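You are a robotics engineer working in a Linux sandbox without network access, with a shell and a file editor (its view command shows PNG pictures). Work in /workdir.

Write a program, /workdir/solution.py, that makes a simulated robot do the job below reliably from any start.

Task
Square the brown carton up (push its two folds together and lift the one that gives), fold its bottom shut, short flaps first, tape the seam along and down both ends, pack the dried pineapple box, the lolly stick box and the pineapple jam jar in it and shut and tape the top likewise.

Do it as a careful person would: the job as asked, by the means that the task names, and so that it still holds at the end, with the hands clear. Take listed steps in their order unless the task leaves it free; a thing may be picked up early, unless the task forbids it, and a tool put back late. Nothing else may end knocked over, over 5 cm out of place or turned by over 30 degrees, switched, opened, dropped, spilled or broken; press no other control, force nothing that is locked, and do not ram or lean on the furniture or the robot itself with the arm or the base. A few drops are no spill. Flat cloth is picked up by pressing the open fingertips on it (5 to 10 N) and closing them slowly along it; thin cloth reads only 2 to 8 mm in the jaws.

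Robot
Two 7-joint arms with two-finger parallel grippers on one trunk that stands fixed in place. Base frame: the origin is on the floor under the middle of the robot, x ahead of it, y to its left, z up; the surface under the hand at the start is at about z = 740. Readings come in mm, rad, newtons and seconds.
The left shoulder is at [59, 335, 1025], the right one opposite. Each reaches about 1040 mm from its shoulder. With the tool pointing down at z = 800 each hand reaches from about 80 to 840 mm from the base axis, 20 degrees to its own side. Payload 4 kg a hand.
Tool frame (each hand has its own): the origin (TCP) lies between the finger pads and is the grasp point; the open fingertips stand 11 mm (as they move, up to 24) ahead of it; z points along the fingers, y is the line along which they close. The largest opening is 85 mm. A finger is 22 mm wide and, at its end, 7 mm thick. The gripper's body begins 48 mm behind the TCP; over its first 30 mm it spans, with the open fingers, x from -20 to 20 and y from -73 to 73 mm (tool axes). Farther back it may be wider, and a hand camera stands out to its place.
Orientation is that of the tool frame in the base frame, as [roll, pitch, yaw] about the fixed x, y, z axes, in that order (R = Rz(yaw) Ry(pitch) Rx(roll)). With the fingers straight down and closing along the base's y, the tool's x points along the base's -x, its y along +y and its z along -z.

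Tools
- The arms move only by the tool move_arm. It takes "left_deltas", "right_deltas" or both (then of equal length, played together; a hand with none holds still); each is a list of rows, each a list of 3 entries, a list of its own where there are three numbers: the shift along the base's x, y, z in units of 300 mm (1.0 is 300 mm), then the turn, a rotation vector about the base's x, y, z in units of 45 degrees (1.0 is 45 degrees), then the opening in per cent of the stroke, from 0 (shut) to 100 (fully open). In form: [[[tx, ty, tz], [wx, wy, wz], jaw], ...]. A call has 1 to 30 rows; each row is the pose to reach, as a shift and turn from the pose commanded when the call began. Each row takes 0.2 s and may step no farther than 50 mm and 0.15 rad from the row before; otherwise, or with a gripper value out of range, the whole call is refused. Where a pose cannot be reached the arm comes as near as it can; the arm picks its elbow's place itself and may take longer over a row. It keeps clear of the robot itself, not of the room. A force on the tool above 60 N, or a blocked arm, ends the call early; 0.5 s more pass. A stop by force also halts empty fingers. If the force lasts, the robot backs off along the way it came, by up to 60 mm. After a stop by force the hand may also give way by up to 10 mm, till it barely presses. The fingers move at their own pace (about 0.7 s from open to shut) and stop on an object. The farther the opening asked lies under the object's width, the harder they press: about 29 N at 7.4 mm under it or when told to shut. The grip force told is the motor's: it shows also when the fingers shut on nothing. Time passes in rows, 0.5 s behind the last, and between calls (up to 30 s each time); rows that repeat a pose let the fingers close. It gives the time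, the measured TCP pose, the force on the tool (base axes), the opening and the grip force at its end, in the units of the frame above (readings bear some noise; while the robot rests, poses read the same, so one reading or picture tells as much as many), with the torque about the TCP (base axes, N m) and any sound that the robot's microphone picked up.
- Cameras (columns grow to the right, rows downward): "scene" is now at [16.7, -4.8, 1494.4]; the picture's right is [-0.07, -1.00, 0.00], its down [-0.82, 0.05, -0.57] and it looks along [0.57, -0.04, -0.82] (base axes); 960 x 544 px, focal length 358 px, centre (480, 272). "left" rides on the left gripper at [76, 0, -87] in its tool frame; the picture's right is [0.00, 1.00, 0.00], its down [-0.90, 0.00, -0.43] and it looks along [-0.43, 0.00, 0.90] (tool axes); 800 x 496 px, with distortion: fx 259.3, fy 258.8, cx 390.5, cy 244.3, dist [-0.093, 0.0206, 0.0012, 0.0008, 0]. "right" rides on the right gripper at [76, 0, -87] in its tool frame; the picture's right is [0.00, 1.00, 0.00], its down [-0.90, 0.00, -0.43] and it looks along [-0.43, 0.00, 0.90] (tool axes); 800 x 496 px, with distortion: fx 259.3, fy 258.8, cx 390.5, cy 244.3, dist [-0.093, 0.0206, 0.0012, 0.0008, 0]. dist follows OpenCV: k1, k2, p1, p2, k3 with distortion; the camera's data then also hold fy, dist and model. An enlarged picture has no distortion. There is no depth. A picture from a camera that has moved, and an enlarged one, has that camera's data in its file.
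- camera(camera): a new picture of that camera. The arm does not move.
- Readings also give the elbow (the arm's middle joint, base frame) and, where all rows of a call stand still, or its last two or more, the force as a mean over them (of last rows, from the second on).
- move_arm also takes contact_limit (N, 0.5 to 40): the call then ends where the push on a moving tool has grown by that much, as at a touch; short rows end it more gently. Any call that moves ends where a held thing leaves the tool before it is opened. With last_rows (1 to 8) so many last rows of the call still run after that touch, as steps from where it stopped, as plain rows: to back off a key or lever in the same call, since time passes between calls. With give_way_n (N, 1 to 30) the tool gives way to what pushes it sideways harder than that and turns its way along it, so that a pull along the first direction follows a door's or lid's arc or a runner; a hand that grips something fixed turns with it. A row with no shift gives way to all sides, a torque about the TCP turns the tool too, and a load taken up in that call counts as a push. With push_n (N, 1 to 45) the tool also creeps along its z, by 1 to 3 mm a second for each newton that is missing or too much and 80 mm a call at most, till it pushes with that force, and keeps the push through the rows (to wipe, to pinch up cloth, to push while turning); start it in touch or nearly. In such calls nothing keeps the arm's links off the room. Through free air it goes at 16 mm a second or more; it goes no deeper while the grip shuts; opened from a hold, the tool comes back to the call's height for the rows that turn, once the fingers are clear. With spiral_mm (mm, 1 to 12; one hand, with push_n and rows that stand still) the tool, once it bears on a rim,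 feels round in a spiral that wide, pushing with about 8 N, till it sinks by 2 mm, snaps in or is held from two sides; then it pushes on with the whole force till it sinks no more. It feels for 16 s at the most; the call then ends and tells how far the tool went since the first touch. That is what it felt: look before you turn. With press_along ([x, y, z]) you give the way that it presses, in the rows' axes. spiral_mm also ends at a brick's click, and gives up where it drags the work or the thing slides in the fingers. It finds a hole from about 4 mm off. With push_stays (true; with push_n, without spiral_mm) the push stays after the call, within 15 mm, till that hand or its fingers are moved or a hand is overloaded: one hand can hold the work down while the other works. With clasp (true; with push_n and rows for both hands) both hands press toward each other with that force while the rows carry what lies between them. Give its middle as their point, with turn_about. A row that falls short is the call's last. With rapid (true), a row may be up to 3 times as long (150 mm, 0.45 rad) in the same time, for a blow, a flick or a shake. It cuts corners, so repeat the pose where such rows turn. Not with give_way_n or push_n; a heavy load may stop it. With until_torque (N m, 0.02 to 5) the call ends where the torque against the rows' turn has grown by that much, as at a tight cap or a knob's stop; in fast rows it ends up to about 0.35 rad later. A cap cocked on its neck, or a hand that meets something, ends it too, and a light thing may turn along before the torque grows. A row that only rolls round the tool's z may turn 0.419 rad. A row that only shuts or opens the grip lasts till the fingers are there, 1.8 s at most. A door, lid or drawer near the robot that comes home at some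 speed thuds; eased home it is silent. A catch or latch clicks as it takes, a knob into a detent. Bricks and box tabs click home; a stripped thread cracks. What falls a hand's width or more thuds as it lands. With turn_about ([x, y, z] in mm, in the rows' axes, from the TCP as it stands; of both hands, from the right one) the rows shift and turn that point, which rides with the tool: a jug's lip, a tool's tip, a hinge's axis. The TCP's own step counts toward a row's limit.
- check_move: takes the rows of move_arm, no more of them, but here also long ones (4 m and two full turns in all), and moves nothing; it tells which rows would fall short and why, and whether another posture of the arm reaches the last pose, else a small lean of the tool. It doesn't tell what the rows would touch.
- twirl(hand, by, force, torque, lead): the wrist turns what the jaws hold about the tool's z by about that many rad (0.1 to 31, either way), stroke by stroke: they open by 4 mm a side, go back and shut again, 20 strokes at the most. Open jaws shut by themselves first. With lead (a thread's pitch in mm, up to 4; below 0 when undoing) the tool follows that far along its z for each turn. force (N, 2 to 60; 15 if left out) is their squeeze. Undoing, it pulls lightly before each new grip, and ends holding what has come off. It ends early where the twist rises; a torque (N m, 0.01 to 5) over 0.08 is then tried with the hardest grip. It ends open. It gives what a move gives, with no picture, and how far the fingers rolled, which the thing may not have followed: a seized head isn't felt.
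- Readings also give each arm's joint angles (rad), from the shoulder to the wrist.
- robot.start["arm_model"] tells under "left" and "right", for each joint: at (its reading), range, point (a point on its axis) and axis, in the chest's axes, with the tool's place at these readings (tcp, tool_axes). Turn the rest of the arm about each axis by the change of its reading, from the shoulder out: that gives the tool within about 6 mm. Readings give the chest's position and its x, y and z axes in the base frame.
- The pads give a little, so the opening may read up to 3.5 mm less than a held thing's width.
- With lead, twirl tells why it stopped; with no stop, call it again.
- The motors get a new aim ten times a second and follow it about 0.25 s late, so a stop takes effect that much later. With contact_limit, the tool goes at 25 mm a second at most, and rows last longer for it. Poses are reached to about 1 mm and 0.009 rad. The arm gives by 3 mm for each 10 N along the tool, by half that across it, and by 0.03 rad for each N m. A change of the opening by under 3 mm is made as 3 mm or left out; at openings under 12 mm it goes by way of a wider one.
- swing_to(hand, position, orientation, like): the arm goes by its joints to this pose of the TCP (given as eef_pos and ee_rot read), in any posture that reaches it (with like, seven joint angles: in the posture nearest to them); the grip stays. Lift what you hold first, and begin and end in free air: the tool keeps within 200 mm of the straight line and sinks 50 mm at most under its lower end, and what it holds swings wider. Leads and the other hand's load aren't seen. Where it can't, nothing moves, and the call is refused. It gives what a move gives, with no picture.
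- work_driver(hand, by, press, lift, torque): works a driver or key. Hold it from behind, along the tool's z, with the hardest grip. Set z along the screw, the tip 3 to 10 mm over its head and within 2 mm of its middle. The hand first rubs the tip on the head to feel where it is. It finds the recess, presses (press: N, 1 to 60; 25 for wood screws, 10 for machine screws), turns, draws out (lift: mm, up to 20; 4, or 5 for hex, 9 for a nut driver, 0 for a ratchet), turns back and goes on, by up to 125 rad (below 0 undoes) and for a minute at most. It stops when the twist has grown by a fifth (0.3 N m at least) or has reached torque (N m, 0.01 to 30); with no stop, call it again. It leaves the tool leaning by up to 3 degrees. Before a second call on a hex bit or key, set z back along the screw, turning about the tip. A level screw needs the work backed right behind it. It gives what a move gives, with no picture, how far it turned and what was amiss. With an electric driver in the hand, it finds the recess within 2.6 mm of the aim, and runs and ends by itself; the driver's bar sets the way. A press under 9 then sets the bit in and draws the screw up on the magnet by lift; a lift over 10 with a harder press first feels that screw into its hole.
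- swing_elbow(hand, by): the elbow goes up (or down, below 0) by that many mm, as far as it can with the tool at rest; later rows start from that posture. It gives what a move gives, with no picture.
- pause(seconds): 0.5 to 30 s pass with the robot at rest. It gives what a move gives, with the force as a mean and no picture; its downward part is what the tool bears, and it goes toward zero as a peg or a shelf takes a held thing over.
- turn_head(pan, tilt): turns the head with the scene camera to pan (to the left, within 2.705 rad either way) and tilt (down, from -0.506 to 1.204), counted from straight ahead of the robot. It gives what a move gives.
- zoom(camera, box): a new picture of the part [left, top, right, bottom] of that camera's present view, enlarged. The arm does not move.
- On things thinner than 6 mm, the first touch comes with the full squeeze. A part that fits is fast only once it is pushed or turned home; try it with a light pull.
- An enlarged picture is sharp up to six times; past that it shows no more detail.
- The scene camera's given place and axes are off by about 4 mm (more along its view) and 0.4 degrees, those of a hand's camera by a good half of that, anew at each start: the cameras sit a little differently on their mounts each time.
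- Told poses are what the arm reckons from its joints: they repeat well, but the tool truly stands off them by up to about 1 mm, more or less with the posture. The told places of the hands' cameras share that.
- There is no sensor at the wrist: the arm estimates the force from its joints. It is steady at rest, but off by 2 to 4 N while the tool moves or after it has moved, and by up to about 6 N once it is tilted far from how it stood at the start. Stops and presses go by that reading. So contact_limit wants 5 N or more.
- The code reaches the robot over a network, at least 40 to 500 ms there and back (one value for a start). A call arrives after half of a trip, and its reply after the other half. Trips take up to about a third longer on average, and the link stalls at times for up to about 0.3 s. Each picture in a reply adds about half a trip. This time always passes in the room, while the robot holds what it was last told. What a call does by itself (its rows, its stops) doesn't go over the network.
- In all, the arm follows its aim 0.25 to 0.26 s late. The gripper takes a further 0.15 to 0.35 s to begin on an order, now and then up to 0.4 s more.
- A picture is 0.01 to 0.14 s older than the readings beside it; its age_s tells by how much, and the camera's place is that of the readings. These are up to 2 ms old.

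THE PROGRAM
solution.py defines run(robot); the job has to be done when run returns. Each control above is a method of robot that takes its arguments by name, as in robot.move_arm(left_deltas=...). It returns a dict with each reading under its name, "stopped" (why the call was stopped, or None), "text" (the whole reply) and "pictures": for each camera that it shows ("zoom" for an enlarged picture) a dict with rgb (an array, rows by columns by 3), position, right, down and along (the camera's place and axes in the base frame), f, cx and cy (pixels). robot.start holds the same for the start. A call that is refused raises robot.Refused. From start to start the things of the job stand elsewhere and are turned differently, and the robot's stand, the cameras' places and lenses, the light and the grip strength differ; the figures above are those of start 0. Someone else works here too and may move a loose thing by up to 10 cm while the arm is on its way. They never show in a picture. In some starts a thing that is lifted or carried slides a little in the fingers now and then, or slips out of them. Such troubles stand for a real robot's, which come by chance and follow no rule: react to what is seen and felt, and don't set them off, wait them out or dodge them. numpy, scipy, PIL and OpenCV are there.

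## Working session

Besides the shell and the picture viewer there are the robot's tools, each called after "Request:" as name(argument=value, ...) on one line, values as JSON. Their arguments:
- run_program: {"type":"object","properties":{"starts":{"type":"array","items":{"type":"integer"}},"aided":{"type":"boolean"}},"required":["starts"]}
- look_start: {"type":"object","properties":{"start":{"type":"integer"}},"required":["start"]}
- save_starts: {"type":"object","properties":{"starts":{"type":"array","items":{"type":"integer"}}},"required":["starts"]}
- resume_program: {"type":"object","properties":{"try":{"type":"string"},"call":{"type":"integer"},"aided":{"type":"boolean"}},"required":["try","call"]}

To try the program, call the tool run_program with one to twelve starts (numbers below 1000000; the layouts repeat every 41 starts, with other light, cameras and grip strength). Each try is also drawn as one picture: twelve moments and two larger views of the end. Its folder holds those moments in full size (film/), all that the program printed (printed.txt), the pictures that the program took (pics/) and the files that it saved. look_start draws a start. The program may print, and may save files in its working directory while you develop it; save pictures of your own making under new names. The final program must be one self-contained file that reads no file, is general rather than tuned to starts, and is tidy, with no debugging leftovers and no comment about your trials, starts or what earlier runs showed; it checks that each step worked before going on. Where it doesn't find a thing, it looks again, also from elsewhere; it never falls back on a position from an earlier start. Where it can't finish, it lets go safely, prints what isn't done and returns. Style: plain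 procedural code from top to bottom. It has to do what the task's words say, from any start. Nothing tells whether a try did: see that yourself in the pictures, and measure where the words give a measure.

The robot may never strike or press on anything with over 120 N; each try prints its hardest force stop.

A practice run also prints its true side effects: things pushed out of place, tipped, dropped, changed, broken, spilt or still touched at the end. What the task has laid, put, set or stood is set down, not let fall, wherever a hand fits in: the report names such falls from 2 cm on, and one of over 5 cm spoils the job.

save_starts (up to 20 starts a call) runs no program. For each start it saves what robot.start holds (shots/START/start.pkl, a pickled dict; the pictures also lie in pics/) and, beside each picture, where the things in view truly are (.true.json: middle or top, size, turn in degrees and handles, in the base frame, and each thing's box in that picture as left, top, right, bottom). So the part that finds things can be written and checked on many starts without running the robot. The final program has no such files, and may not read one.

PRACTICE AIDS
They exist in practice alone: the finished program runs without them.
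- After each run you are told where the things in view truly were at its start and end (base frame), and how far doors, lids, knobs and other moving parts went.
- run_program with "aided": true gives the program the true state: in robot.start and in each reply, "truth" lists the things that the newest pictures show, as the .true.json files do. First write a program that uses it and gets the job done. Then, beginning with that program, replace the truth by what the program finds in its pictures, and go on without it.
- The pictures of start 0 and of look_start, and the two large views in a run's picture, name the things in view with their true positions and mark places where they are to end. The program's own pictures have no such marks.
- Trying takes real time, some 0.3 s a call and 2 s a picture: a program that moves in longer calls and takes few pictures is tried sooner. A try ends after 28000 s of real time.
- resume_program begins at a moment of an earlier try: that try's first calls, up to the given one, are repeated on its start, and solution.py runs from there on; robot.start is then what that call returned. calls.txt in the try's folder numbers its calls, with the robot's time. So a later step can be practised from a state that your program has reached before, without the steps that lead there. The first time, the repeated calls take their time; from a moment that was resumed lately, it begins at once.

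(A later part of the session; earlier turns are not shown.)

View /workdir/runs/040_start34/film.png

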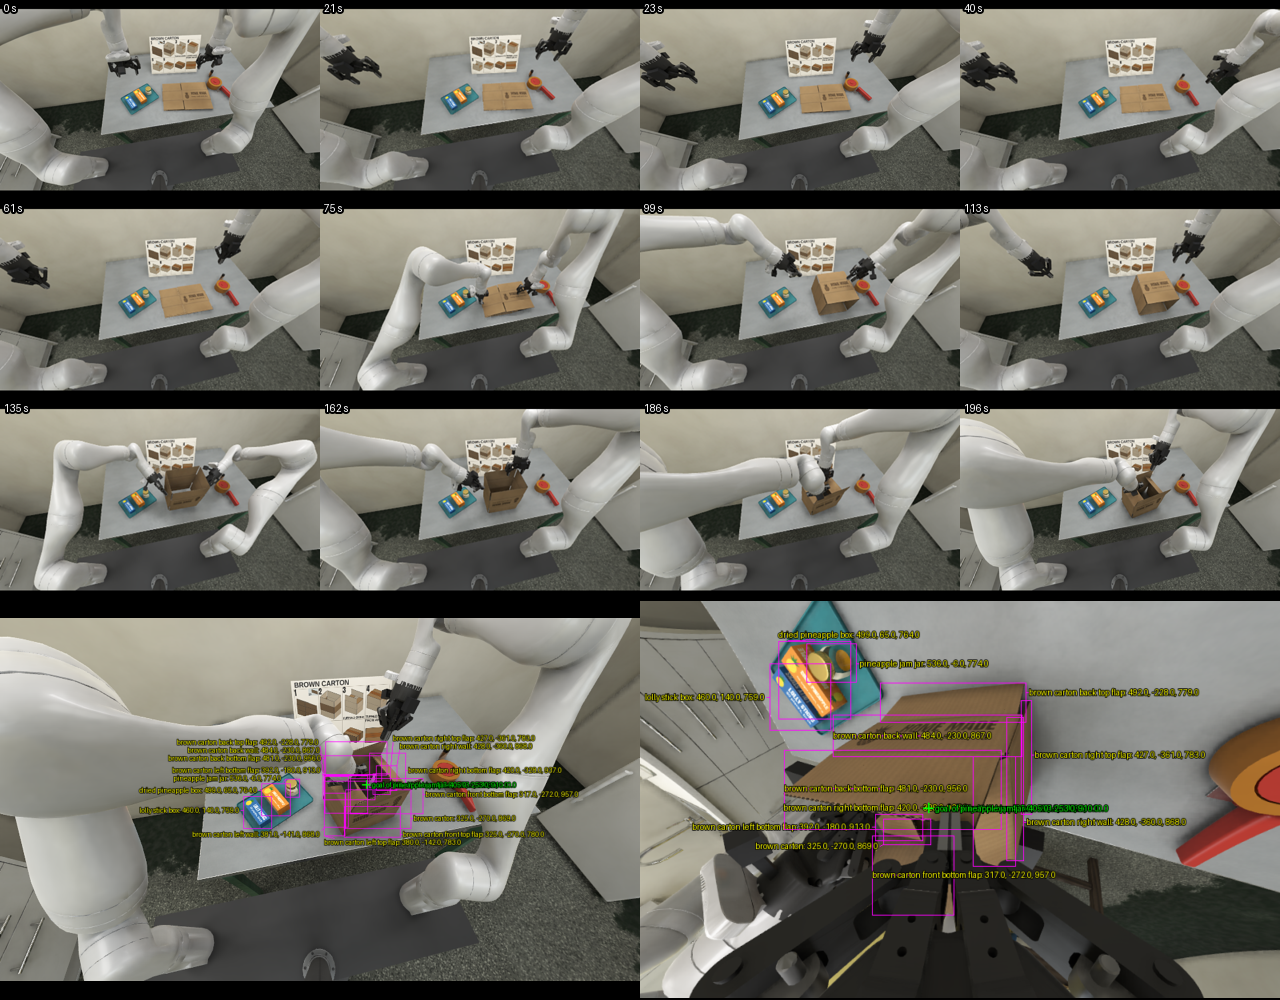

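```bash
cd /workdir && ls && cat src/a_base.py && cat dev/build.py dev/lg.sh dev/tap.py dev/aid.py
```

```text
__pycache__
dev
pics
runs
shots
solution.py
src
start0
"""Square up a flat carton, tape its bottom, pack three goods in it and tape its top.

Lengths are in mm and angles in degrees, in the base frame. A pose is a tuple
(position, axes, opening). The carton's own axes are ex (along its length, to the
robot's right) and ey (across it, away from the robot).
"""
import math
import re

import cv2
import numpy as np
from scipy.optimize import minimize
from scipy.spatial.transform import Rotation

UP, AHEAD, RIGHT = np.array([[0., 0, 1], [1, 0, 0], [0, -1, 0]])
HANDS = {'left': -1, 'right': 1}
TABLE = 740.
REST_JOINTS = np.array([-.3, .2, 0, 1.45, 0, 1.49, 0])

# The carton: outer half sizes, the flaps' hinges from the middle of the walls, its card.
HALF_LONG, HALF_WIDE, HALF_HIGH = 113.5, 83.5, 50.
SHORT_HINGE, LONG_HINGE = (112., 44.), (82., 48.)
FLAP, CARD = 82., 3.5

# The tape gun, along its length (u), to its left (v) and up (w) as it lies on the table.
GUN_HEIGHT, GUN_GRIP, GUN_NOSE = 29., np.array([-98., -16, 18]), 150.
ROLLER, ROLLER_RADIUS = np.array([142., -50, 0]), 12.

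PINEAPPLE, LOLLY, JAR = 'dried pineapple box', 'lolly stick box', 'pineapple jam jar'
SIZES = {PINEAPPLE: (120, 52, 40), LOLLY: (125, 45, 30), JAR: (52, 52, 60)}

state = {}


class Hitch(Exception):
    """A step went wrong; it can be tried again after a new look."""


# ---------------------------------------------------------------- geometry

def sin(angle):
    return math.sin(math.radians(angle))


def cos(angle):
    return math.cos(math.radians(angle))


def unit(vector):
    return np.asarray(vector, float) / np.linalg.norm(vector)


def turn(axis, angle):
    return Rotation.from_rotvec(unit(axis) * math.radians(angle)).as_matrix()


def heading(yaw):
    return np.array([cos(yaw), sin(yaw), 0])


def yaw_of(vector):
    return math.degrees(math.atan2(vector[1], vector[0]))


def wrap(angle, period=360):
    return (angle + period / 2) % period - period / 2


def level(point, height):
    return np.array([point[0], point[1], height], float)


def frame(z, x):
    """Axes with the given z and with x as near to the given one as can be."""
    z = unit(z)
    x = unit(x - z * (x @ z))
    return np.column_stack([x, np.cross(z, x), z])


def leaning(toward, angle):
    """The direction of the fingers of a hand that leans over toward a side."""
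    return -toward * sin(angle) - UP * cos(angle)


def lead(opening):
    """How far the fingertips stand ahead of the TCP."""
    return math.sqrt(57 ** 2 - (opening / 2 - 5.8) ** 2) - 32.7


def tips_at(spot, z, x, opening, push):
    """The pose in which the fingertips, pushing along `push`, touch a spot."""
    axes = frame(z, x)
    side = np.clip(4 * push @ axes, -1, 1)
    corner = [11 * side[0], 0 if opening else 6.5 * side[1], lead(opening)]
    return spot - axes @ corner, axes, opening


def shifted(pose, shift):
    return (pose[0] + shift,) + tuple(pose[1:])


def opened(pose, opening):
    return pose[0], pose[1], opening


def carried(pose, old, new, rotation):
    """A pose that rides with a thing which turns about `old` and goes to `new`."""
    return new + rotation @ (pose[0] - old), rotation @ pose[1], pose[2]


# ---------------------------------------------------------------- motion

def reading(hand, name):
    return np.array(state['reply'][f'{hand}_{name}'], float)


def measured(hand):
    return reading(hand, 'eef_pos'), Rotation.from_euler('xyz', reading(hand, 'ee_rot')).as_matrix()


def aim(hand):
    return state['aim'][hand]


def take_stock(hand):
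    """Make the hand's measured pose its aim, as the robot does after a stop."""
    state['aim'][hand] = measured(hand) + (aim(hand)[2],)


def spread(ways, step, twist):
    """Cut the hands' ways into equally many rows of limited length and turn."""
    rows = {hand: [aim(hand)] for hand in ways}
    for k in range(max(map(len, ways.values()))):
        legs, count = {}, 1
        for hand, way in ways.items():
            start, end = rows[hand][-1], way[min(k, len(way) - 1)]
            shift, vector = end[0] - start[0], Rotation.from_matrix(end[1] @ start[1].T).as_rotvec()
            legs[hand] = start, shift, vector, end[2]
            count = max(count, math.ceil(np.linalg.norm(shift) / step),
                        math.ceil(math.degrees(np.linalg.norm(vector)) / twist))
        for hand, (start, shift, vector, opening) in legs.items():
            rows[hand] += [(start[0] + shift * t, Rotation.from_rotvec(vector * t).as_matrix() @ start[1], opening)
                           for t in np.arange(1, count + 1) / count]
    return {hand: rows[hand][1:] for hand in ways}


def move(left=None, right=None, step=40, twist=7.5, touch=None, holding=False):
    """Lead the hands through a pose or a list of poses each.

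    With `touch` (N) the move ends at a contact, and True is returned. With `holding`,
    the loss of the held thing is a hitch.
    """
    ways = {hand: way if isinstance(way, list) else [way]
            for hand, way in (('left', left), ('right', right)) if way is not None}
    rows = spread(ways, step, twist)
    while all(rows.values()):
        order = {'contact_limit': touch} if touch else {}
        for hand in rows:
            position, axes, _ = aim(hand)
            order[hand + '_deltas'] = [
                [((p - position) / 300).tolist(),
                 (Rotation.from_matrix(a @ axes.T).as_rotvec() * 4 / math.pi).tolist(), opening / .85]
                for p, a, opening in rows[hand][:30]]
        reply = state['reply'] = state['robot'].move_arm(**order)
        trouble = reply['stopped'] or ('out of reach' if 'out of reach' in reply['text'] else '')
        row = re.search(r'row (\d+)', reply['stopped'] or reply['text']) if trouble else None
        done = int(row.group(1)) if row else 30
        for hand in rows:
            state['aim'][hand] = rows[hand][:done][-1]
            rows[hand] = rows[hand][done:] or ([aim(hand)] if trouble else [])
        if not trouble:
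            continue
        for hand in rows:
            take_stock(hand)
        if 'as much as was asked' in trouble:
            return True
        if 'held thing' not in trouble or holding:
            raise Hitch(trouble.split(';')[0])
        rows = spread(rows, 45, 8)
    return False


def grip(hand, opening):
    """Set the fingers with the arm at rest, and tell how wide they end."""
    move(**{hand: opened(aim(hand), opening)})
    return float(reading(hand, 'opening'))


def wait(seconds):
    state['reply'] = state['robot'].pause(seconds=seconds)


def approach(step=40, holding=False, **poses):
    """Move through free air, and take out what offset earlier stops have left."""
    move(step=step, holding=holding, **poses)
    for hand in poses:
        goal = aim(hand)
        if np.linalg.norm(measured(hand)[0] - goal[0]) > 3.5:
            take_stock(hand)
            move(holding=holding, **{hand: goal})


def tool_pose(hand, joints):
    """Where the tool is at these joint angles, by the arm's model."""
    model = state['arm_model'][hand]
    position, axes = np.array(model['tcp'], float), np.array(model['tool_axes'], float).T
    for k in reversed(range(7)):
        rotation = turn(model['axis'][k], math.degrees(joints[k] - model['at'][k]))
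        position, axes = model['point'][k] + rotation @ (position - model['point'][k]), rotation @ axes
    chest = np.array(state['reply']['chest axes']).T
    return state['reply']['chest position'] + chest @ position, chest @ axes


def take_posture(hand, joints):
    """Bring the arm to a posture by its joints, in stages that keep the tool's way short."""
    start = reading(hand, 'joint angles')
    count = math.ceil(np.abs(joints - start).max() / .9)
    for t in np.arange(1, count + 1) / count:
        stage = start + (joints - start) * t
        position, axes = tool_pose(hand, stage)
        try:
            state['reply'] = state['robot'].swing_to(
                hand=hand, position=position.tolist(), like=stage.tolist(),
                orientation=Rotation.from_matrix(axes).as_euler('xyz').tolist())
        except state['robot'].Refused:
            continue
        take_stock(hand)
    if np.abs(joints - reading(hand, 'joint angles')).max() > 1:
        raise Hitch(f'the {hand} arm did not come to its posture')


def rest(*hands):
    """Take raised hands aside, out of the head's view of the table, fingers down."""
    plain = {hand: tool_pose(hand, REST_JOINTS) + (aim(hand)[2],) for hand in hands
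             if np.abs(reading(hand, 'joint angles') - REST_JOINTS)[4:].max() < 2}
    if plain:
        move(**plain)
    for hand in hands:
        if np.abs(reading(hand, 'joint angles') - REST_JOINTS).max() > .35:
            take_posture(hand, REST_JOINTS)
        take_stock(hand)
"build.py MODE FIRST LAST [TRY]: MODE aid = truth, see = vision + log, final"
import sys,glob,pickle,py_compile
mode=sys.argv[1]; R=lambda p:open('/workdir/'+p).read()
s=R('src/a_base.py')+(R('src/b_see.py') if mode!='aid' else '')+R('src/c_job.py')
if mode!='final':
    first,last=int(sys.argv[2]),int(sys.argv[3]); saved=''
    if len(sys.argv)>4:
        d=glob.glob(f'/workdir/runs/{int(sys.argv[4]):03d}_*')[0]; b=open(f'{d}/state{first}.pkl','rb').read(); saved=b.hex(); print('resume',d.split('/')[-1],'call',pickle.loads(b)['n'])
    s+=R('dev/tap.py')+(R('dev/aid.py') if mode=='aid' else R('dev/cmp.py'))+f'\nFIRST,LAST={first},{last}\nSAVED="{saved}"\n'
open('/workdir/solution.py','w').write(s); py_compile.compile('/workdir/solution.py',doraise=True)
#!/bin/bash
# lg.sh TRY FROM TO [q]
f=$(ls -d /workdir/runs/$(printf %03d $1)_*)/log.txt
awk -v a=$2 -v b=$3 '($1+0>=a && $1+0<=b){p=1} ($1+0>b){p=0} p' $f | { if [ "$4" = q ]; then cat; else sed -E 's/ q\[[^]]*\]//g'; fi; } | sed -E 's/\[ +/[/g; s/  +/ /g; s/\. / /g' | cut -c1-${W:-230}


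# ================= development shim (never in the final program)
import pickle, json, sys, traceback
np.set_printoptions(precision=1, suppress=True, linewidth=250)
DEV = dict(T={}, n=0, log=open('log.txt', 'w'), fresh=[])
def say(*a): print(*a); print(*a, file=DEV['log'])
def note(*a): print(*a, file=DEV['log']); DEV['log'].flush()
def true_box():
    T = DEV['T']; f = T['brown carton']; F = np.array(f['centre'], float); b = T.get('brown carton back wall')
    ex = heading(f['yaw']); phi = 180 - b['now']; a = np.array(b['axis']); B = np.array(b['centre'], float)
    return (F + B) / 2, f['yaw'], phi, a
def status():
    T = DEV['T']; o = []
    if 'brown carton back wall' in T:
        c, yaw, phi, a = true_box(); o.append(f"C{c} y{yaw:.0f} t{T['brown carton']['tilt']} p{phi:.0f}")
    for n, t in sorted(T.items()):
        if 'flap' in n and abs(t['now']) > 2.5: o.append(''.join(x[0] for x in n.split()[2:4]) + f"{t['now']:.0f}")
    return ' '.join(o)
class Tap:
    def __init__(s, r): s.r = r; s.start = r.start; s.Refused = r.Refused; s.keep(r.start)
    def keep(s, r):
        DEV['T'].update({t['name']: t for t in r.get('truth', [])}); DEV['fresh'] = [t['name'] for t in r.get('truth', [])]
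    def __getattr__(s, name):
        def call(**k):
            where = [f'{f.name}:{f.lineno}' for f in traceback.extract_stack()[:-1] if f.filename.endswith('solution.py') and f.name not in ('move', 'run', 'approach', 'grip', 'photo')][-2:]
            DEV['n'] += 1
            try: r = getattr(s.r, name)(**k)
            except s.Refused as e: note(DEV['n'], name, *where, 'REFUSED', e); raise
            s.keep(r)
            if name in ('camera', 'zoom'):
                json.dump(dict(truth=r.get('truth'), all=DEV['T'], where=where, carton={k: np.array(v).tolist() for k, v in state.get('carton', {}).items()}, reply={k: v for k, v in state['reply'].items() if k not in ('pictures', 'truth', 'text', 'arm_model')}), open(f"t{DEV['n']:03d}.json", 'w'))
                note(DEV['n'], name, k.get('camera'), *where); return r
            extra = [l[:170] for l in r['text'].split('\n') if not l.startswith(('clock', 'left_', 'right_', 'chest', 'head', 'left joints', 'right joints', 'stops so'))]
            hs = [h for h in HANDS if h + '_deltas' in k or k.get('hand') == h]
            note(DEV['n'], f"t{r['clock']:.0f}", name[:5], where[-1], status(), *[f"|{h[0]} {np.round(r[h + '_eef_pos']).astype(int)} F{np.round(r[h + '_wrist_force']).astype(int)} o{r[h + '_opening']:.0f} q{np.array(r[h + '_joint angles'])}".replace('  ', ' ').replace('[ ', '[') for h in hs], *extra)
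            return r
        return call
def dev_begin(robot):
    tap = Tap(robot)
    if SAVED:
        saved = pickle.loads(bytes.fromhex(SAVED)); DEV['T'] = {**saved.pop('T'), **DEV['T']}; DEV['n'] = saved.pop('n'); state.update(saved); state['robot'] = tap
    else: begin(tap)
def dev_save(k):
    pickle.dump({**{a: b for a, b in state.items() if a != 'robot'}, 'reply': {a: b for a, b in state['reply'].items() if a != 'pictures'}, 'T': DEV['T'], 'n': DEV['n']}, open(f'state{k}.pkl', 'wb'))
def run(robot):
    dev_begin(robot)
    for k, (step, *arguments) in list(enumerate(STEPS))[FIRST:LAST + 1]:
        dev_save(k); say(f"== {k} {step.__name__} {arguments or ''} call {DEV['n']} t{state['reply']['clock']:.0f}", status())
        try: step(*arguments)
        except Hitch as e: say('HITCH', e); state['robot'].camera(camera='scene'); return
    dev_save(k + 1); say('== end', DEV['n'], state['reply']['clock'], status())


# ================= truth in place of vision (development only)
def shot(c): return state['robot'].camera(camera=c)['pictures'][c]
def zoom_on(P, half, c='scene'):
    p = state.get('view') or shot('scene'); state['view'] = {k: v for k, v in p.items() if k != 'rgb'}; d = np.asarray(P, float) - p['position']; z = d @ np.array(p['along'])
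    u, v, h = p['cx'] + p['f'] * (d @ np.array(p['right'])) / z, p['cy'] + p['f'] * (d @ np.array(p['down'])) / z, p['f'] * half / z
    state['robot'].zoom(camera=c, box=[int(max(u - h, 0)), int(max(v - h * .7, 0)), int(min(u + h, 960)), int(min(v + h * .7, 544))])
def look_from_above(hand, spot, height=300, yaw=0):
    axes = turn(UP, yaw) @ frame(-UP, AHEAD); view = axes @ [-.43, 0, .903]
    approach(**{hand: (spot - view * height / .903 - axes @ [76, 0, -87], axes, aim(hand)[2])}); shot(hand)
def find_tray_edge():
    shot('scene'); t = DEV['T']['teal goods tray']
    return t['centre'][1] - 90 * abs(sin(t['yaw'])) - 130 * abs(cos(t['yaw']))
def spot_gun():
    if 'park' in state: zoom_on(DEV['T']['red tape gun']['centre'], 170)
    g = DEV['T']['red tape gun']; return level(g['centre'], TABLE + GUN_HEIGHT), g['yaw']
def find_gun():
    c, y = spot_gun(); look_from_above('right', c - AHEAD * 40, 330)
    g = DEV['T']['red tape gun']; note('gun', g, 'red tape gun' in DEV['fresh']); return level(g['centre'], TABLE + GUN_HEIGHT), g['yaw']
def measure_hang():
    shot('right'); g = DEV['T']['red tape gun']; p, R = measured('right'); c = np.array(g['centre']); v = -R[:, 1]
    d = unit(c - np.array(g['handles'][0])); w = unit(np.cross(d, v)); u = turn(w, -10.) @ d; G = np.column_stack([u, np.cross(w, u), w])
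    state['hang'] = G.T @ (p - c), G.T @ R; b = math.degrees(math.atan2(u @ R[:, 2], u @ R[:, 0]))
    say('hang', round(b, 1), state['hang'][0], round(math.degrees(math.asin(u @ v)), 1), 'red tape gun' in DEV['fresh'], state['reply']['right_grip_force']); return b
def find_flat():
    zoom_on(state['station'] + RIGHT * 30, 380); c = DEV['T']['brown carton']; return level(c['centre'] + 80 * heading(c['yaw']), TABLE), c['yaw']
def find_carton():
    k = state['carton']; zoom_on(level(k['centre'], 860), 270); c, yaw, phi, a = true_box()
    k.update(centre=c, yaw=k['yaw'] + wrap(yaw - k['yaw'], 180), skew=160 * cos(phi) if k['roll'] == 0 else 0); return k
def find_good(name):
    zoom_on(DEV['T'][name]['centre'], 200); look_from_above('left', np.array(DEV['T'][name]['centre']), 280); t = DEV['T'][name]; return np.array(t['centre']), t['yaw']
```

```bash
cd /workdir && cat src/c_job.py
```

```text
# ---------------------------------------------------------------- the tape gun

def gun_grip(centre, yaw, opening):
    """The pose in which the right hand takes the lying gun by its handle."""
    return centre + turn(UP, yaw) @ GUN_GRIP, frame(-UP, heading(yaw)), opening


def seize_gun():
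    """Shut the right hand on the handle of the gun where it lies."""
    centre, yaw = find_gun()
    pose = gun_grip(centre, yaw, 60)
    approach(right=shifted(pose, UP * 70))
    if move(right=pose, step=8, touch=12) and aim('right')[0][2] > pose[0][2] + 5:
        raise Hitch('the fingers met the gun on their way down')
    if not 18 < grip('right', 0) < 28:
        raise Hitch("the gun's handle is not between the fingers")
    return centre, yaw


def slide_gun(centre, yaw):
    """Slide the seized gun over the table, round the outside of the carton."""
    goal = gun_grip(centre, yaw, 0)
    goal = level(goal[0], aim('right')[0][2]), goal[1], 0
    outside = min(goal[0][1], aim('right')[0][1])
    way = [shifted(pose, RIGHT * (pose[0][1] - outside)) for pose in (aim('right'), goal)]
    move(right=way + [goal], step=15, twist=3, holding=True)


def leave_gun():
    grip('right', 60)
    move(right=shifted(aim('right'), UP * 200))


def clear_gun_away():
    """Slide the gun to its parking place if it lies where the carton is to be squared."""
    if spot_gun()[0][1] > state['park'][1] + 15:
        seize_gun()
        slide_gun(state['park'], 0)
        leave_gun()
        rest('right')


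def put_gun_back():
    centre, yaw = state['gun home']
    for _ in range(3):
        now, now_yaw = spot_gun()
        if np.linalg.norm(now - centre) < 25 and abs(wrap(now_yaw - yaw)) < 12:
            return
        seize_gun()
        slide_gun(centre, yaw)
        leave_gun()
        rest('right')
    raise Hitch('the gun is not back in its place')


def lift_gun():
    """Take up the gun so that it hangs nose down, with the hand leaning back from it."""
    seize_gun()
    slide_gun(state['park'], 0)
    start = aim('right')
    nose = level(state['park'] + AHEAD * GUN_NOSE, TABLE)
    arc = [(nose + turn(RIGHT, -a) @ (start[0] - nose), start[1], 0) for a in range(10, 51, 10)]
    move(right=arc, step=15, holding=True)
    high = level(arc[-1][0], 1110)
    move(right=(high, turn(RIGHT, 21) @ start[1], 0), step=12, holding=True)
    tilt = 54
    for _ in range(4):
        move(right=(high, turn(RIGHT, tilt) @ start[1], 0), twist=3, holding=True)
        hang = measure_hang()
        if hang > 109:
            return
        tilt = min(72, tilt + 114 - hang)
    if hang < 95:
        raise Hitch('the gun does not swing down in the fingers')


def gun_pose(spot, axes, point=ROLLER):
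    """The right hand's pose that brings a point of the held gun to a spot."""
    offset, rotation = state['hang']
    return spot + axes @ (offset - point), axes @ rotation, 0


def roller_at(spot, ex, slope):
    """The pose for taping along ex, with the gun standing at a slope to that direction."""
    u, w = -ex * cos(slope) - UP * sin(slope), np.cross(UP, ex)
    return gun_pose(spot, np.column_stack([u, np.cross(w, u), w]))


def lay_gun():
    """Set the gun's nose on its parking place and lower the handle."""
    nose = np.array([GUN_NOSE, 0, -GUN_HEIGHT])
    spot = level(state['park'] + AHEAD * GUN_NOSE, TABLE)
    steep = gun_pose(spot, turn(RIGHT, -68), nose)
    move(right=[shifted(steep, UP * 130), shifted(steep, UP * 15)], step=25, twist=5, holding=True)
    tilt = math.degrees(math.asin(steep[1][0, 2]))
    arc = [(gun_pose(spot, turn(RIGHT, -a), nose)[0], frame(leaning(-AHEAD, tilt * max(a - 8, 0) / 60), AHEAD), 0)
           for a in (60, 50, 40, 30, 20, 8)]
    move(right=arc, step=12, twist=3)
    move(right=(level(arc[-1][0], TABLE + GUN_HEIGHT + 2), arc[-1][1], 0), step=2, touch=7)
    leave_gun()


# ---------------------------------------------------------------- squaring and turning the carton

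def align_flat():
    """Drag the flat carton with two fingertips until it lies straight before the robot."""
    goal = level(state['station'] + RIGHT * 47 + AHEAD * 10, TABLE)
    for _ in range(4):
        centre, yaw = find_flat()
        if np.linalg.norm(centre - goal) < 15 and abs(yaw + 90) < 5:
            return centre, yaw
        ex = heading(yaw)
        poses = {hand: tips_at(centre + ex * side * 120 + UP * 4.5, -UP, np.cross(UP, ex), 0, -UP)
                 for hand, side in HANDS.items()}
        approach(**{hand: [shifted(pose, UP * 150), shifted(pose, UP * 25)] for hand, pose in poses.items()})
        move(step=5, **poses)
        turns = np.linspace(0, -90 - yaw, 5)
        move(step=10, twist=2, **{hand: [carried(pose, centre, goal, turn(UP, a)) for a in turns]
                                  for hand, pose in poses.items()})
        move(step=25, **{hand: shifted(aim(hand), UP * 150) for hand in HANDS})
        rest(*HANDS)
    raise Hitch('the flat carton does not stay where it is dragged')


def fold_poses(fold, ex, angle, squeeze=None):
    """Both hands' poses while the carton opens to an angle, from flat with its left fold at `fold`.

    The left finger pushes the fold that stays on the table. The right hand's outer finger
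    pushes the other fold and lifts it; at the end its inner finger presses on the top.
    """
    if squeeze is None:
        squeeze = np.interp(angle, [12, 20, 30, 40, 50, 60, 90], [16, 12, 6, 3, 2, 1, 1])
    fold = fold + ex * 115 * (1 - max(cos(angle), 0))
    lean = np.interp(angle, [68, 90], [0, 40])
    height = 1.2 + 22 * sin(lean)
    face = (height * cos(angle) - CARD) / sin(angle) if angle > 60 else -CARD * sin(angle)
    left = tips_at(fold + ex * (face + squeeze) + UP * height, leaning(-ex, lean), -ex, 0, ex)

    opening = np.interp(angle, [45, 80], [85, 45])
    lean = np.interp(angle, [12, 40, 68, 80, 110, 135], [9, 14, 28, 33, 33, 16])
    depth = np.interp(angle, [12, 40, 80, 100, 110], [1.5, 8, 15, 17, 21.5])
    wall, normal = ex * cos(angle) + UP * sin(angle), ex * sin(angle) - UP * cos(angle)
    corner = fold + ex * 220 + UP * CARD + wall * 160
    half = (ex * cos(lean) - UP * sin(lean)) * opening / 2
    if angle < 20:
        spot = corner - UP * depth - ex * squeeze - half
    elif angle < 70:
        bulge = CARD * sin(angle) - (depth - CARD * cos(angle)) * sin(lean) / cos(lean)
        spot = corner - UP * depth + ex * (bulge - squeeze) - half
    elif angle <= 110:
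        spot = corner + normal * CARD - wall * depth - ex * squeeze - half
    else:
        spot = corner + UP * 3 - ex * 30 + half
    return left, tips_at(spot, leaning(ex, lean), -np.cross(UP, ex), opening, UP * 0)


def square_up():
    """Push the two folds together, lift the one that gives, and bend it past square."""
    centre, yaw = align_flat()
    ex = heading(yaw)
    fold = centre - ex * 190

    def open_through(angles, step):
        poses = [fold_poses(fold, ex, angle) for angle in angles]
        move([pair[0] for pair in poses], [pair[1] for pair in poses], step)

    left, right = fold_poses(fold, ex, 2, squeeze=-9)
    half_way = shifted((right[0], frame(-UP, ex), 85), UP * 220)
    approach(left=[shifted(left, UP * 220), shifted(left, UP * 100), shifted(left, UP * 15)],
             right=[half_way, shifted(right, UP * 100), shifted(right, UP * 15)])
    if move(left, right, step=4, touch=12):
        raise Hitch('a finger came down on the carton')
    open_through([2, 4, 8, 12], 3)
    open_through([16, 20, 25, 30, 35, 40], 6)
    open_through([50, 60, 68, 72, 76, 80, 85, 90, 95, 100, 105, 110], 9)
    left = shifted(aim('left'), -ex * 20 + UP * 10)
    away = shifted(left, UP * 90 - left[1][:, 2] * 130)
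    move(left=[left, away, shifted(away, UP * 100)], step=25)
    bends = [fold_poses(fold, ex, angle)[1] for angle in np.linspace(110, 131, 6)]
    move(right=bends, step=10)
    wait(3)
    free = fold_poses(fold, ex, 105)[1]
    move(right=bends[::-1] + [free, shifted(free, UP * 20 + ex * 15), shifted(free, UP * 50 + ex * 40)], step=10)
    move(right=[shifted(free, UP * 150 + ex * 80), (free[0] + UP * 190 + ex * 120, frame(-UP, ex), 60)])
    rest(*HANDS)
    state['carton'] = dict(centre=level(fold + ex * 225, TABLE + HALF_WIDE), yaw=yaw, roll=0, shut=0)


def clasp_poses(centre, axis, reaches, inward, leans, cameras):
    """Both hands' open fingertips on two opposite walls; the cameras stand out to one side."""
    return {hand: tips_at(centre + axis * side * reach, inward * cos(lean) - axis * side * sin(lean),
                          axis * cameras, 60, -axis * side)
            for (hand, side), reach, lean in zip(HANDS.items(), reaches, leans)}


def height_at(roll, shut):
    """The height of the carton's middle when it is rolled about its length and touches the table."""
    ends = [HALF_HIGH if shut > end else LONG_HINGE[1] + FLAP - 1 for end in (0, 1)]
    return TABLE + HALF_WIDE * abs(cos(roll)) + max(ends[1] * sin(roll), -ends[0] * sin(roll))


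def tip_over(roll):
    """Clasp the carton by its short walls and give it a quarter turn about its length, to `roll`."""
    carton = find_carton()
    if carton['roll'] == roll:
        return
    centre, ex, skew = carton['centre'], heading(carton['yaw']), carton['skew']
    hold = centre - np.cross(UP, ex) * (18 if roll == 270 else 0)
    goal = state['station'] + RIGHT * (30 if roll == 180 else 0)

    def clasp(*reach):
        return clasp_poses(hold, ex, HALF_LONG + np.array(reach), turn(ex, 46) @ -UP, (32, 52), -1)

    near = clasp(18, 22 + skew * .7)
    approach(**{hand: [shifted(pose, UP * 130), shifted(pose, UP * 50)] for hand, pose in near.items()})
    if move(step=10, touch=12, **near):
        raise Hitch('a hand came down on the carton')
    move(step=8, **clasp(-3, skew * .6))
    poses = clasp(-6, -6)
    move(step=4, **poses)
    way = []
    for share, clear in [(0, 12)] + [(t, 14) for t in np.linspace(.1, 1, 10)] + [(1, -1)]:
        height = height_at(roll - 90 + 90 * share, carton['shut']) + clear
        way.append((level(centre + (goal - centre) * share, height),
                    turn(UP, (-90 - carton['yaw']) * share) @ turn(ex, -90 * share)))
    move(step=12, twist=4, **{hand: [carried(pose, centre, *stage) for stage in way] for hand, pose in poses.items()})
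    carton.update(centre=way[-1][0] + UP, yaw=-90, roll=roll)
    move(step=8, **{hand: shifted(aim(hand), RIGHT * side * 22 + UP * 5) for hand, side in HANDS.items()})
    move(**{hand: shifted(aim(hand), RIGHT * side * 30 + UP * 140) for hand, side in HANDS.items()})
    rest(*HANDS)
    if find_carton()['roll'] != roll:
        raise Hitch('the carton did not turn over')


def swivel(yaw):
    """Clasp the carton from the left and right, and turn it on the table to this yaw at the station."""
    carton = find_carton()
    centre = carton['centre']
    bearing = -90 + wrap(carton['yaw'] + 90, 90)
    lengthwise = abs(wrap(carton['yaw'] - bearing, 180)) < 45
    reach, angle = HALF_LONG if lengthwise else HALF_WIDE, (yaw - carton['yaw'] + 45) % 180 - 45

    def clasp(gap):
        return clasp_poses(centre + UP * 12, heading(bearing), [reach + gap] * 2, -UP, (22, 22), 1)

    approach(**{hand: [shifted(pose, UP * 170), shifted(pose, UP * 60)] for hand, pose in clasp(25).items()})
    if move(step=10, touch=12, **clasp(18)):
        raise Hitch('a hand came down on the carton')
    move(step=5, **clasp(-6))
    goal = level(state['station'], centre[2])
    way = [(centre + (goal - centre) * t, turn(UP, angle * t)) for t in np.linspace(0, 1, 10)]
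    move(step=12, twist=4, **{hand: [carried(pose, centre, *stage) for stage in way]
                              for hand, pose in clasp(-6).items()})
    carton.update(centre=goal, yaw=carton['yaw'] + angle)
    move(step=10, **{hand: carried(pose, centre, *way[-1]) for hand, pose in clasp(18).items()})
    move(**{hand: shifted(aim(hand), UP * 120) for hand in HANDS})
    rest(*HANDS)


def straight_carton():
    """Look at the carton, and bring it back to the station if it has come to stand elsewhere."""
    for _ in range(3):
        carton = find_carton()
        carton['yaw'] = -90 + wrap(carton['yaw'] + 90, 180)
        if np.linalg.norm((carton['centre'] - state['station'])[:2]) < 25 and abs(carton['yaw'] + 90) < 8:
            ex = heading(carton['yaw'])
            return carton['centre'], ex, np.cross(UP, ex)
        swivel(-90)
    raise Hitch('the carton does not stay at its station')


# ---------------------------------------------------------------- shutting and taping

def on_flap(centre, out, hinge, angle, reach, gap=0):
    """A spot on the outer face of a flap that is folded in by an angle, and the way into that face."""
    along, normal = UP * cos(angle) - out * sin(angle), out * cos(angle) + UP * sin(angle)
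    return centre + out * hinge[0] + UP * hinge[1] + along * reach + normal * (CARD / 2 + gap), -normal


def shut_flaps():
    """Fold the short flaps in and hold them, then fold the near and the far long flap over them."""
    centre, ex, ey = straight_carton()

    def left_short(angle, gap=0):
        spot, push = on_flap(centre - ey * 14, -ex, SHORT_HINGE, angle, np.interp(angle, [0, 90], [60, 44]), gap)
        return tips_at(spot, leaning(-ex, 42), -ex, 0, push)

    def right_short(angle, gap=0):
        spot, _ = on_flap(centre + ey * 53, ex, SHORT_HINGE, angle, np.interp(angle, [0, 90], [58, 69.5]), gap)
        return tips_at(spot - ex * 42.5, -UP, ey, 85, -UP)

    def near_edge(angle, sink):
        spot, _ = on_flap(centre - ex * 60, -ey, LONG_HINGE, angle, FLAP)
        return tips_at(spot - UP * sink, leaning(-ex, 38), ey, 0, -UP)

    def long_face(side, angle, gap=0):
        spot, push = on_flap(centre + ex * side * 60, ey * side, LONG_HINGE, angle, 60, gap)
        return tips_at(spot, -UP - (ex + ey) * side * .4, ey, 0, push)

    approach(left=[shifted(left_short(0, 25), UP * 110), left_short(0, 15)],
             right=[shifted(right_short(0, 25), UP * 110), right_short(0, 15)], step=30)
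    angles = np.linspace(0, 96, 9)
    move([left_short(a) for a in angles], [right_short(a / 2) for a in angles], step=8)
    move(right=[right_short(a) for a in (60, 70, 80, 90)] + [right_short(90, -6)], step=8)

    move(left=[shifted(left_short(90), UP * 40 - ex * 30), shifted(left_short(90), UP * 130 - ex * 70),
               shifted(near_edge(0, -60), -ex * 20), near_edge(0, -12)], step=30)
    move(left=[near_edge(a, 7) for a in (0, 5, 10, 20, 30, 40)] + [near_edge(a, 5) for a in (50, 62)], step=5)
    move(left=[near_edge(62, -15), near_edge(35, -25), long_face(-1, 10, 20), long_face(-1, 25, 5)], step=15)
    move(left=[long_face(-1, a) for a in range(30, 91, 10)] + [long_face(-1, 90, -7)], step=7)

    move(right=[shifted(aim('right'), UP * 125), shifted(long_face(1, 0, 25), UP * 70), long_face(1, 0, 15)], step=30)
    move(right=[long_face(1, a) for a in range(0, 91, 10)] + [long_face(1, 90, -5)], step=7)
    wait(10)
    move([long_face(-1, a, 5) for a in (80, 60, 40)] + [shifted(long_face(-1, 40, 5), UP * 120)],
         [long_face(1, a, 5) for a in (80, 60, 40)] + [shifted(long_face(1, 40, 5), UP * 120)], step=15)
    rest(*HANDS)


def press_on(pose, direction, travel, depth):
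    """Feel along a direction from a pose until the roller touches, and press; gives the shift made."""
    before = reading('right', 'wrist_force')
    goal = shifted(pose, direction * travel)
    while move(right=goal, step=1.5, touch=5, holding=True):
        found = (measured('right')[0] - pose[0]) @ direction
        move(right=shifted(pose, direction * (found + depth)), holding=True)
        if (before - reading('right', 'wrist_force')) @ direction > 3.5:
            return direction * (found + depth)
    raise Hitch('the roller found no card')


def tape_half():
    """Tape from left of the middle along the seam and down the right wall, the left hand holding."""
    lift_gun()
    centre, ex, ey = straight_carton()
    top = centre + UP * HALF_HIGH
    hold = tips_at(top - ex * 85, leaning(-ex, 60), -ex, 85, -UP)
    approach(left=[shifted(hold, UP * 150), shifted(hold, UP * 70)])
    move(left=shifted(hold, -UP * 7), step=8)

    def roller(along, height, slope):
        return roller_at(top + ex * along + UP * height, ex, slope)

    move(right=[roller(280, 45, 80), roller(20, 40, 78)], step=25, twist=5, holding=True)
    measure_hang()
    move(right=roller(-25, 24, 78), step=15, holding=True)
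    down = press_on(roller(-25, 24, 78), -UP, 26, 3)
    move(right=[shifted(roller(a, 24, slope), down) for a, slope in ((20, 80), (60, 82), (114, 82))],
         step=6, holding=True)
    move(right=[roller(124, 22, 82), roller(140, 18, 55), roller(142, 5, 28), roller(142, -9, 2)],
         step=18, twist=4, holding=True)
    inward = press_on(roller(142, -9, 2), -ex, 32, 3)
    move(right=shifted(roller(142, -62, 2), inward), step=4, holding=True)
    move(right=[roller(150, -58, 4), roller(215, -30, 40), roller(280, 45, 80)], step=18, twist=4, holding=True)
    move(left=shifted(hold, UP * 150), step=20)
    rest('left')
    lay_gun()
    rest('right')


# ---------------------------------------------------------------- packing

def pack(name):
    """Take one of the goods from where it is and set it down in the carton.

    The boxes go lengthwise in the left end, one on the other, and the jar in the right end.
    """
    straight_carton()
    centre, yaw = find_good(name)
    _, width, height = SIZES[name]
    if name == JAR:
        lean, offset, along, floor = 20, 0, 60, 0
        yaw = 90
    else:
        lean, offset, along, floor = -10, 35, -40, 0 if name == PINEAPPLE else SIZES[PINEAPPLE][2]
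        yaw = -45 + wrap(yaw + 45, 180)
    camera = heading(yaw)
    depth = 34 if name == JAR else 22
    pose = tips_at(centre + camera * offset + UP * (height / 2 - depth), leaning(camera, lean), camera, width, UP * 0)
    pose = opened(pose, width + 16)
    approach(left=[shifted(pose, UP * 190), shifted(pose, UP * 60)])
    if move(left=pose, step=8, touch=10) and aim('left')[0][2] > pose[0][2] + 6:
        raise Hitch(f'the fingers met the {name} on their way down')
    if abs(grip('left', width - 4) - width) > 4:
        raise Hitch(f'the {name} is not between the fingers')
    pose = aim('left')
    clear = TABLE + 2 * HALF_HIGH + FLAP + 18 + height / 2
    move(left=carried(pose, centre, level(centre, clear), np.eye(3)), step=20, holding=True)
    middle, ex, _ = straight_carton()
    rotation = turn(UP, wrap(yaw_of(-ex if name == JAR else ex) - yaw))
    spot = level(middle + ex * along, TABLE + 2 * CARD + 1 + floor + height / 2)
    approach(left=carried(pose, centre, level(spot, clear), rotation), step=25, holding=True)
    met = move(left=carried(pose, centre, spot + UP * 20, rotation), step=5, touch=8, holding=True)
    if met:
        raise Hitch(f'the {name} does not go in')
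    move(left=carried(pose, centre, spot - UP * 8, rotation), step=1.5, touch=6, holding=True)
    grip('left', width + 10)
    move(left=shifted(aim('left'), UP * 190), step=20)
    rest('left')


def survey():
    """Clear the view, and choose the places for the carton and the gun from where the tray is."""
    rest(*HANDS)
    state['reply'] = state['robot'].turn_head(pan=-.2, tilt=1.)
    side = np.clip(find_tray_edge() - 188, -256, -200)
    state['station'] = np.array([430, side, TABLE])
    state['gun home'] = spot_gun()
    state['park'] = np.array([450, min(side - 400, state['gun home'][0][1]), TABLE + GUN_HEIGHT])


def shut_end():
    shut_flaps()
    state['carton']['shut'] += 1


def spin():
    swivel(0)
    if state['carton']['shut'] == 2:
        state['station'][1] = max(state['station'][1], state['gun home'][0][1] + 235)
    swivel(90)


SEAL = [(shut_end,), (tape_half,), (spin,), (tape_half,)]
STEPS = ([(survey,), (clear_gun_away,), (square_up,), (tip_over, 90)] + SEAL + [(tip_over, 180), (tip_over, 270)]
         + [(pack, PINEAPPLE), (pack, LOLLY), (pack, JAR)] + SEAL + [(put_gun_back,)])


def begin(robot):
    state.update(robot=robot, reply=robot.start, arm_model=robot.start['arm_model'], rips=0)
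    state['aim'] = {hand: measured(hand) + (min(85., float(reading(hand, 'opening'))),) for hand in HANDS}


def run(robot):
    begin(robot)
    for step, *arguments in STEPS:
        step(*arguments)
```

```bash
cd /workdir; ls runs | tail -20
```

```text
022_start38
023_start38
024_start38
025_start38
026_start38
027_start38
028_start38
029_start38
030_start38
031_start38
032_start38
033_start38
034_start38
035_start38
036_start38
037_start38
038_start38
039_start38
040_start34
040_start40
```

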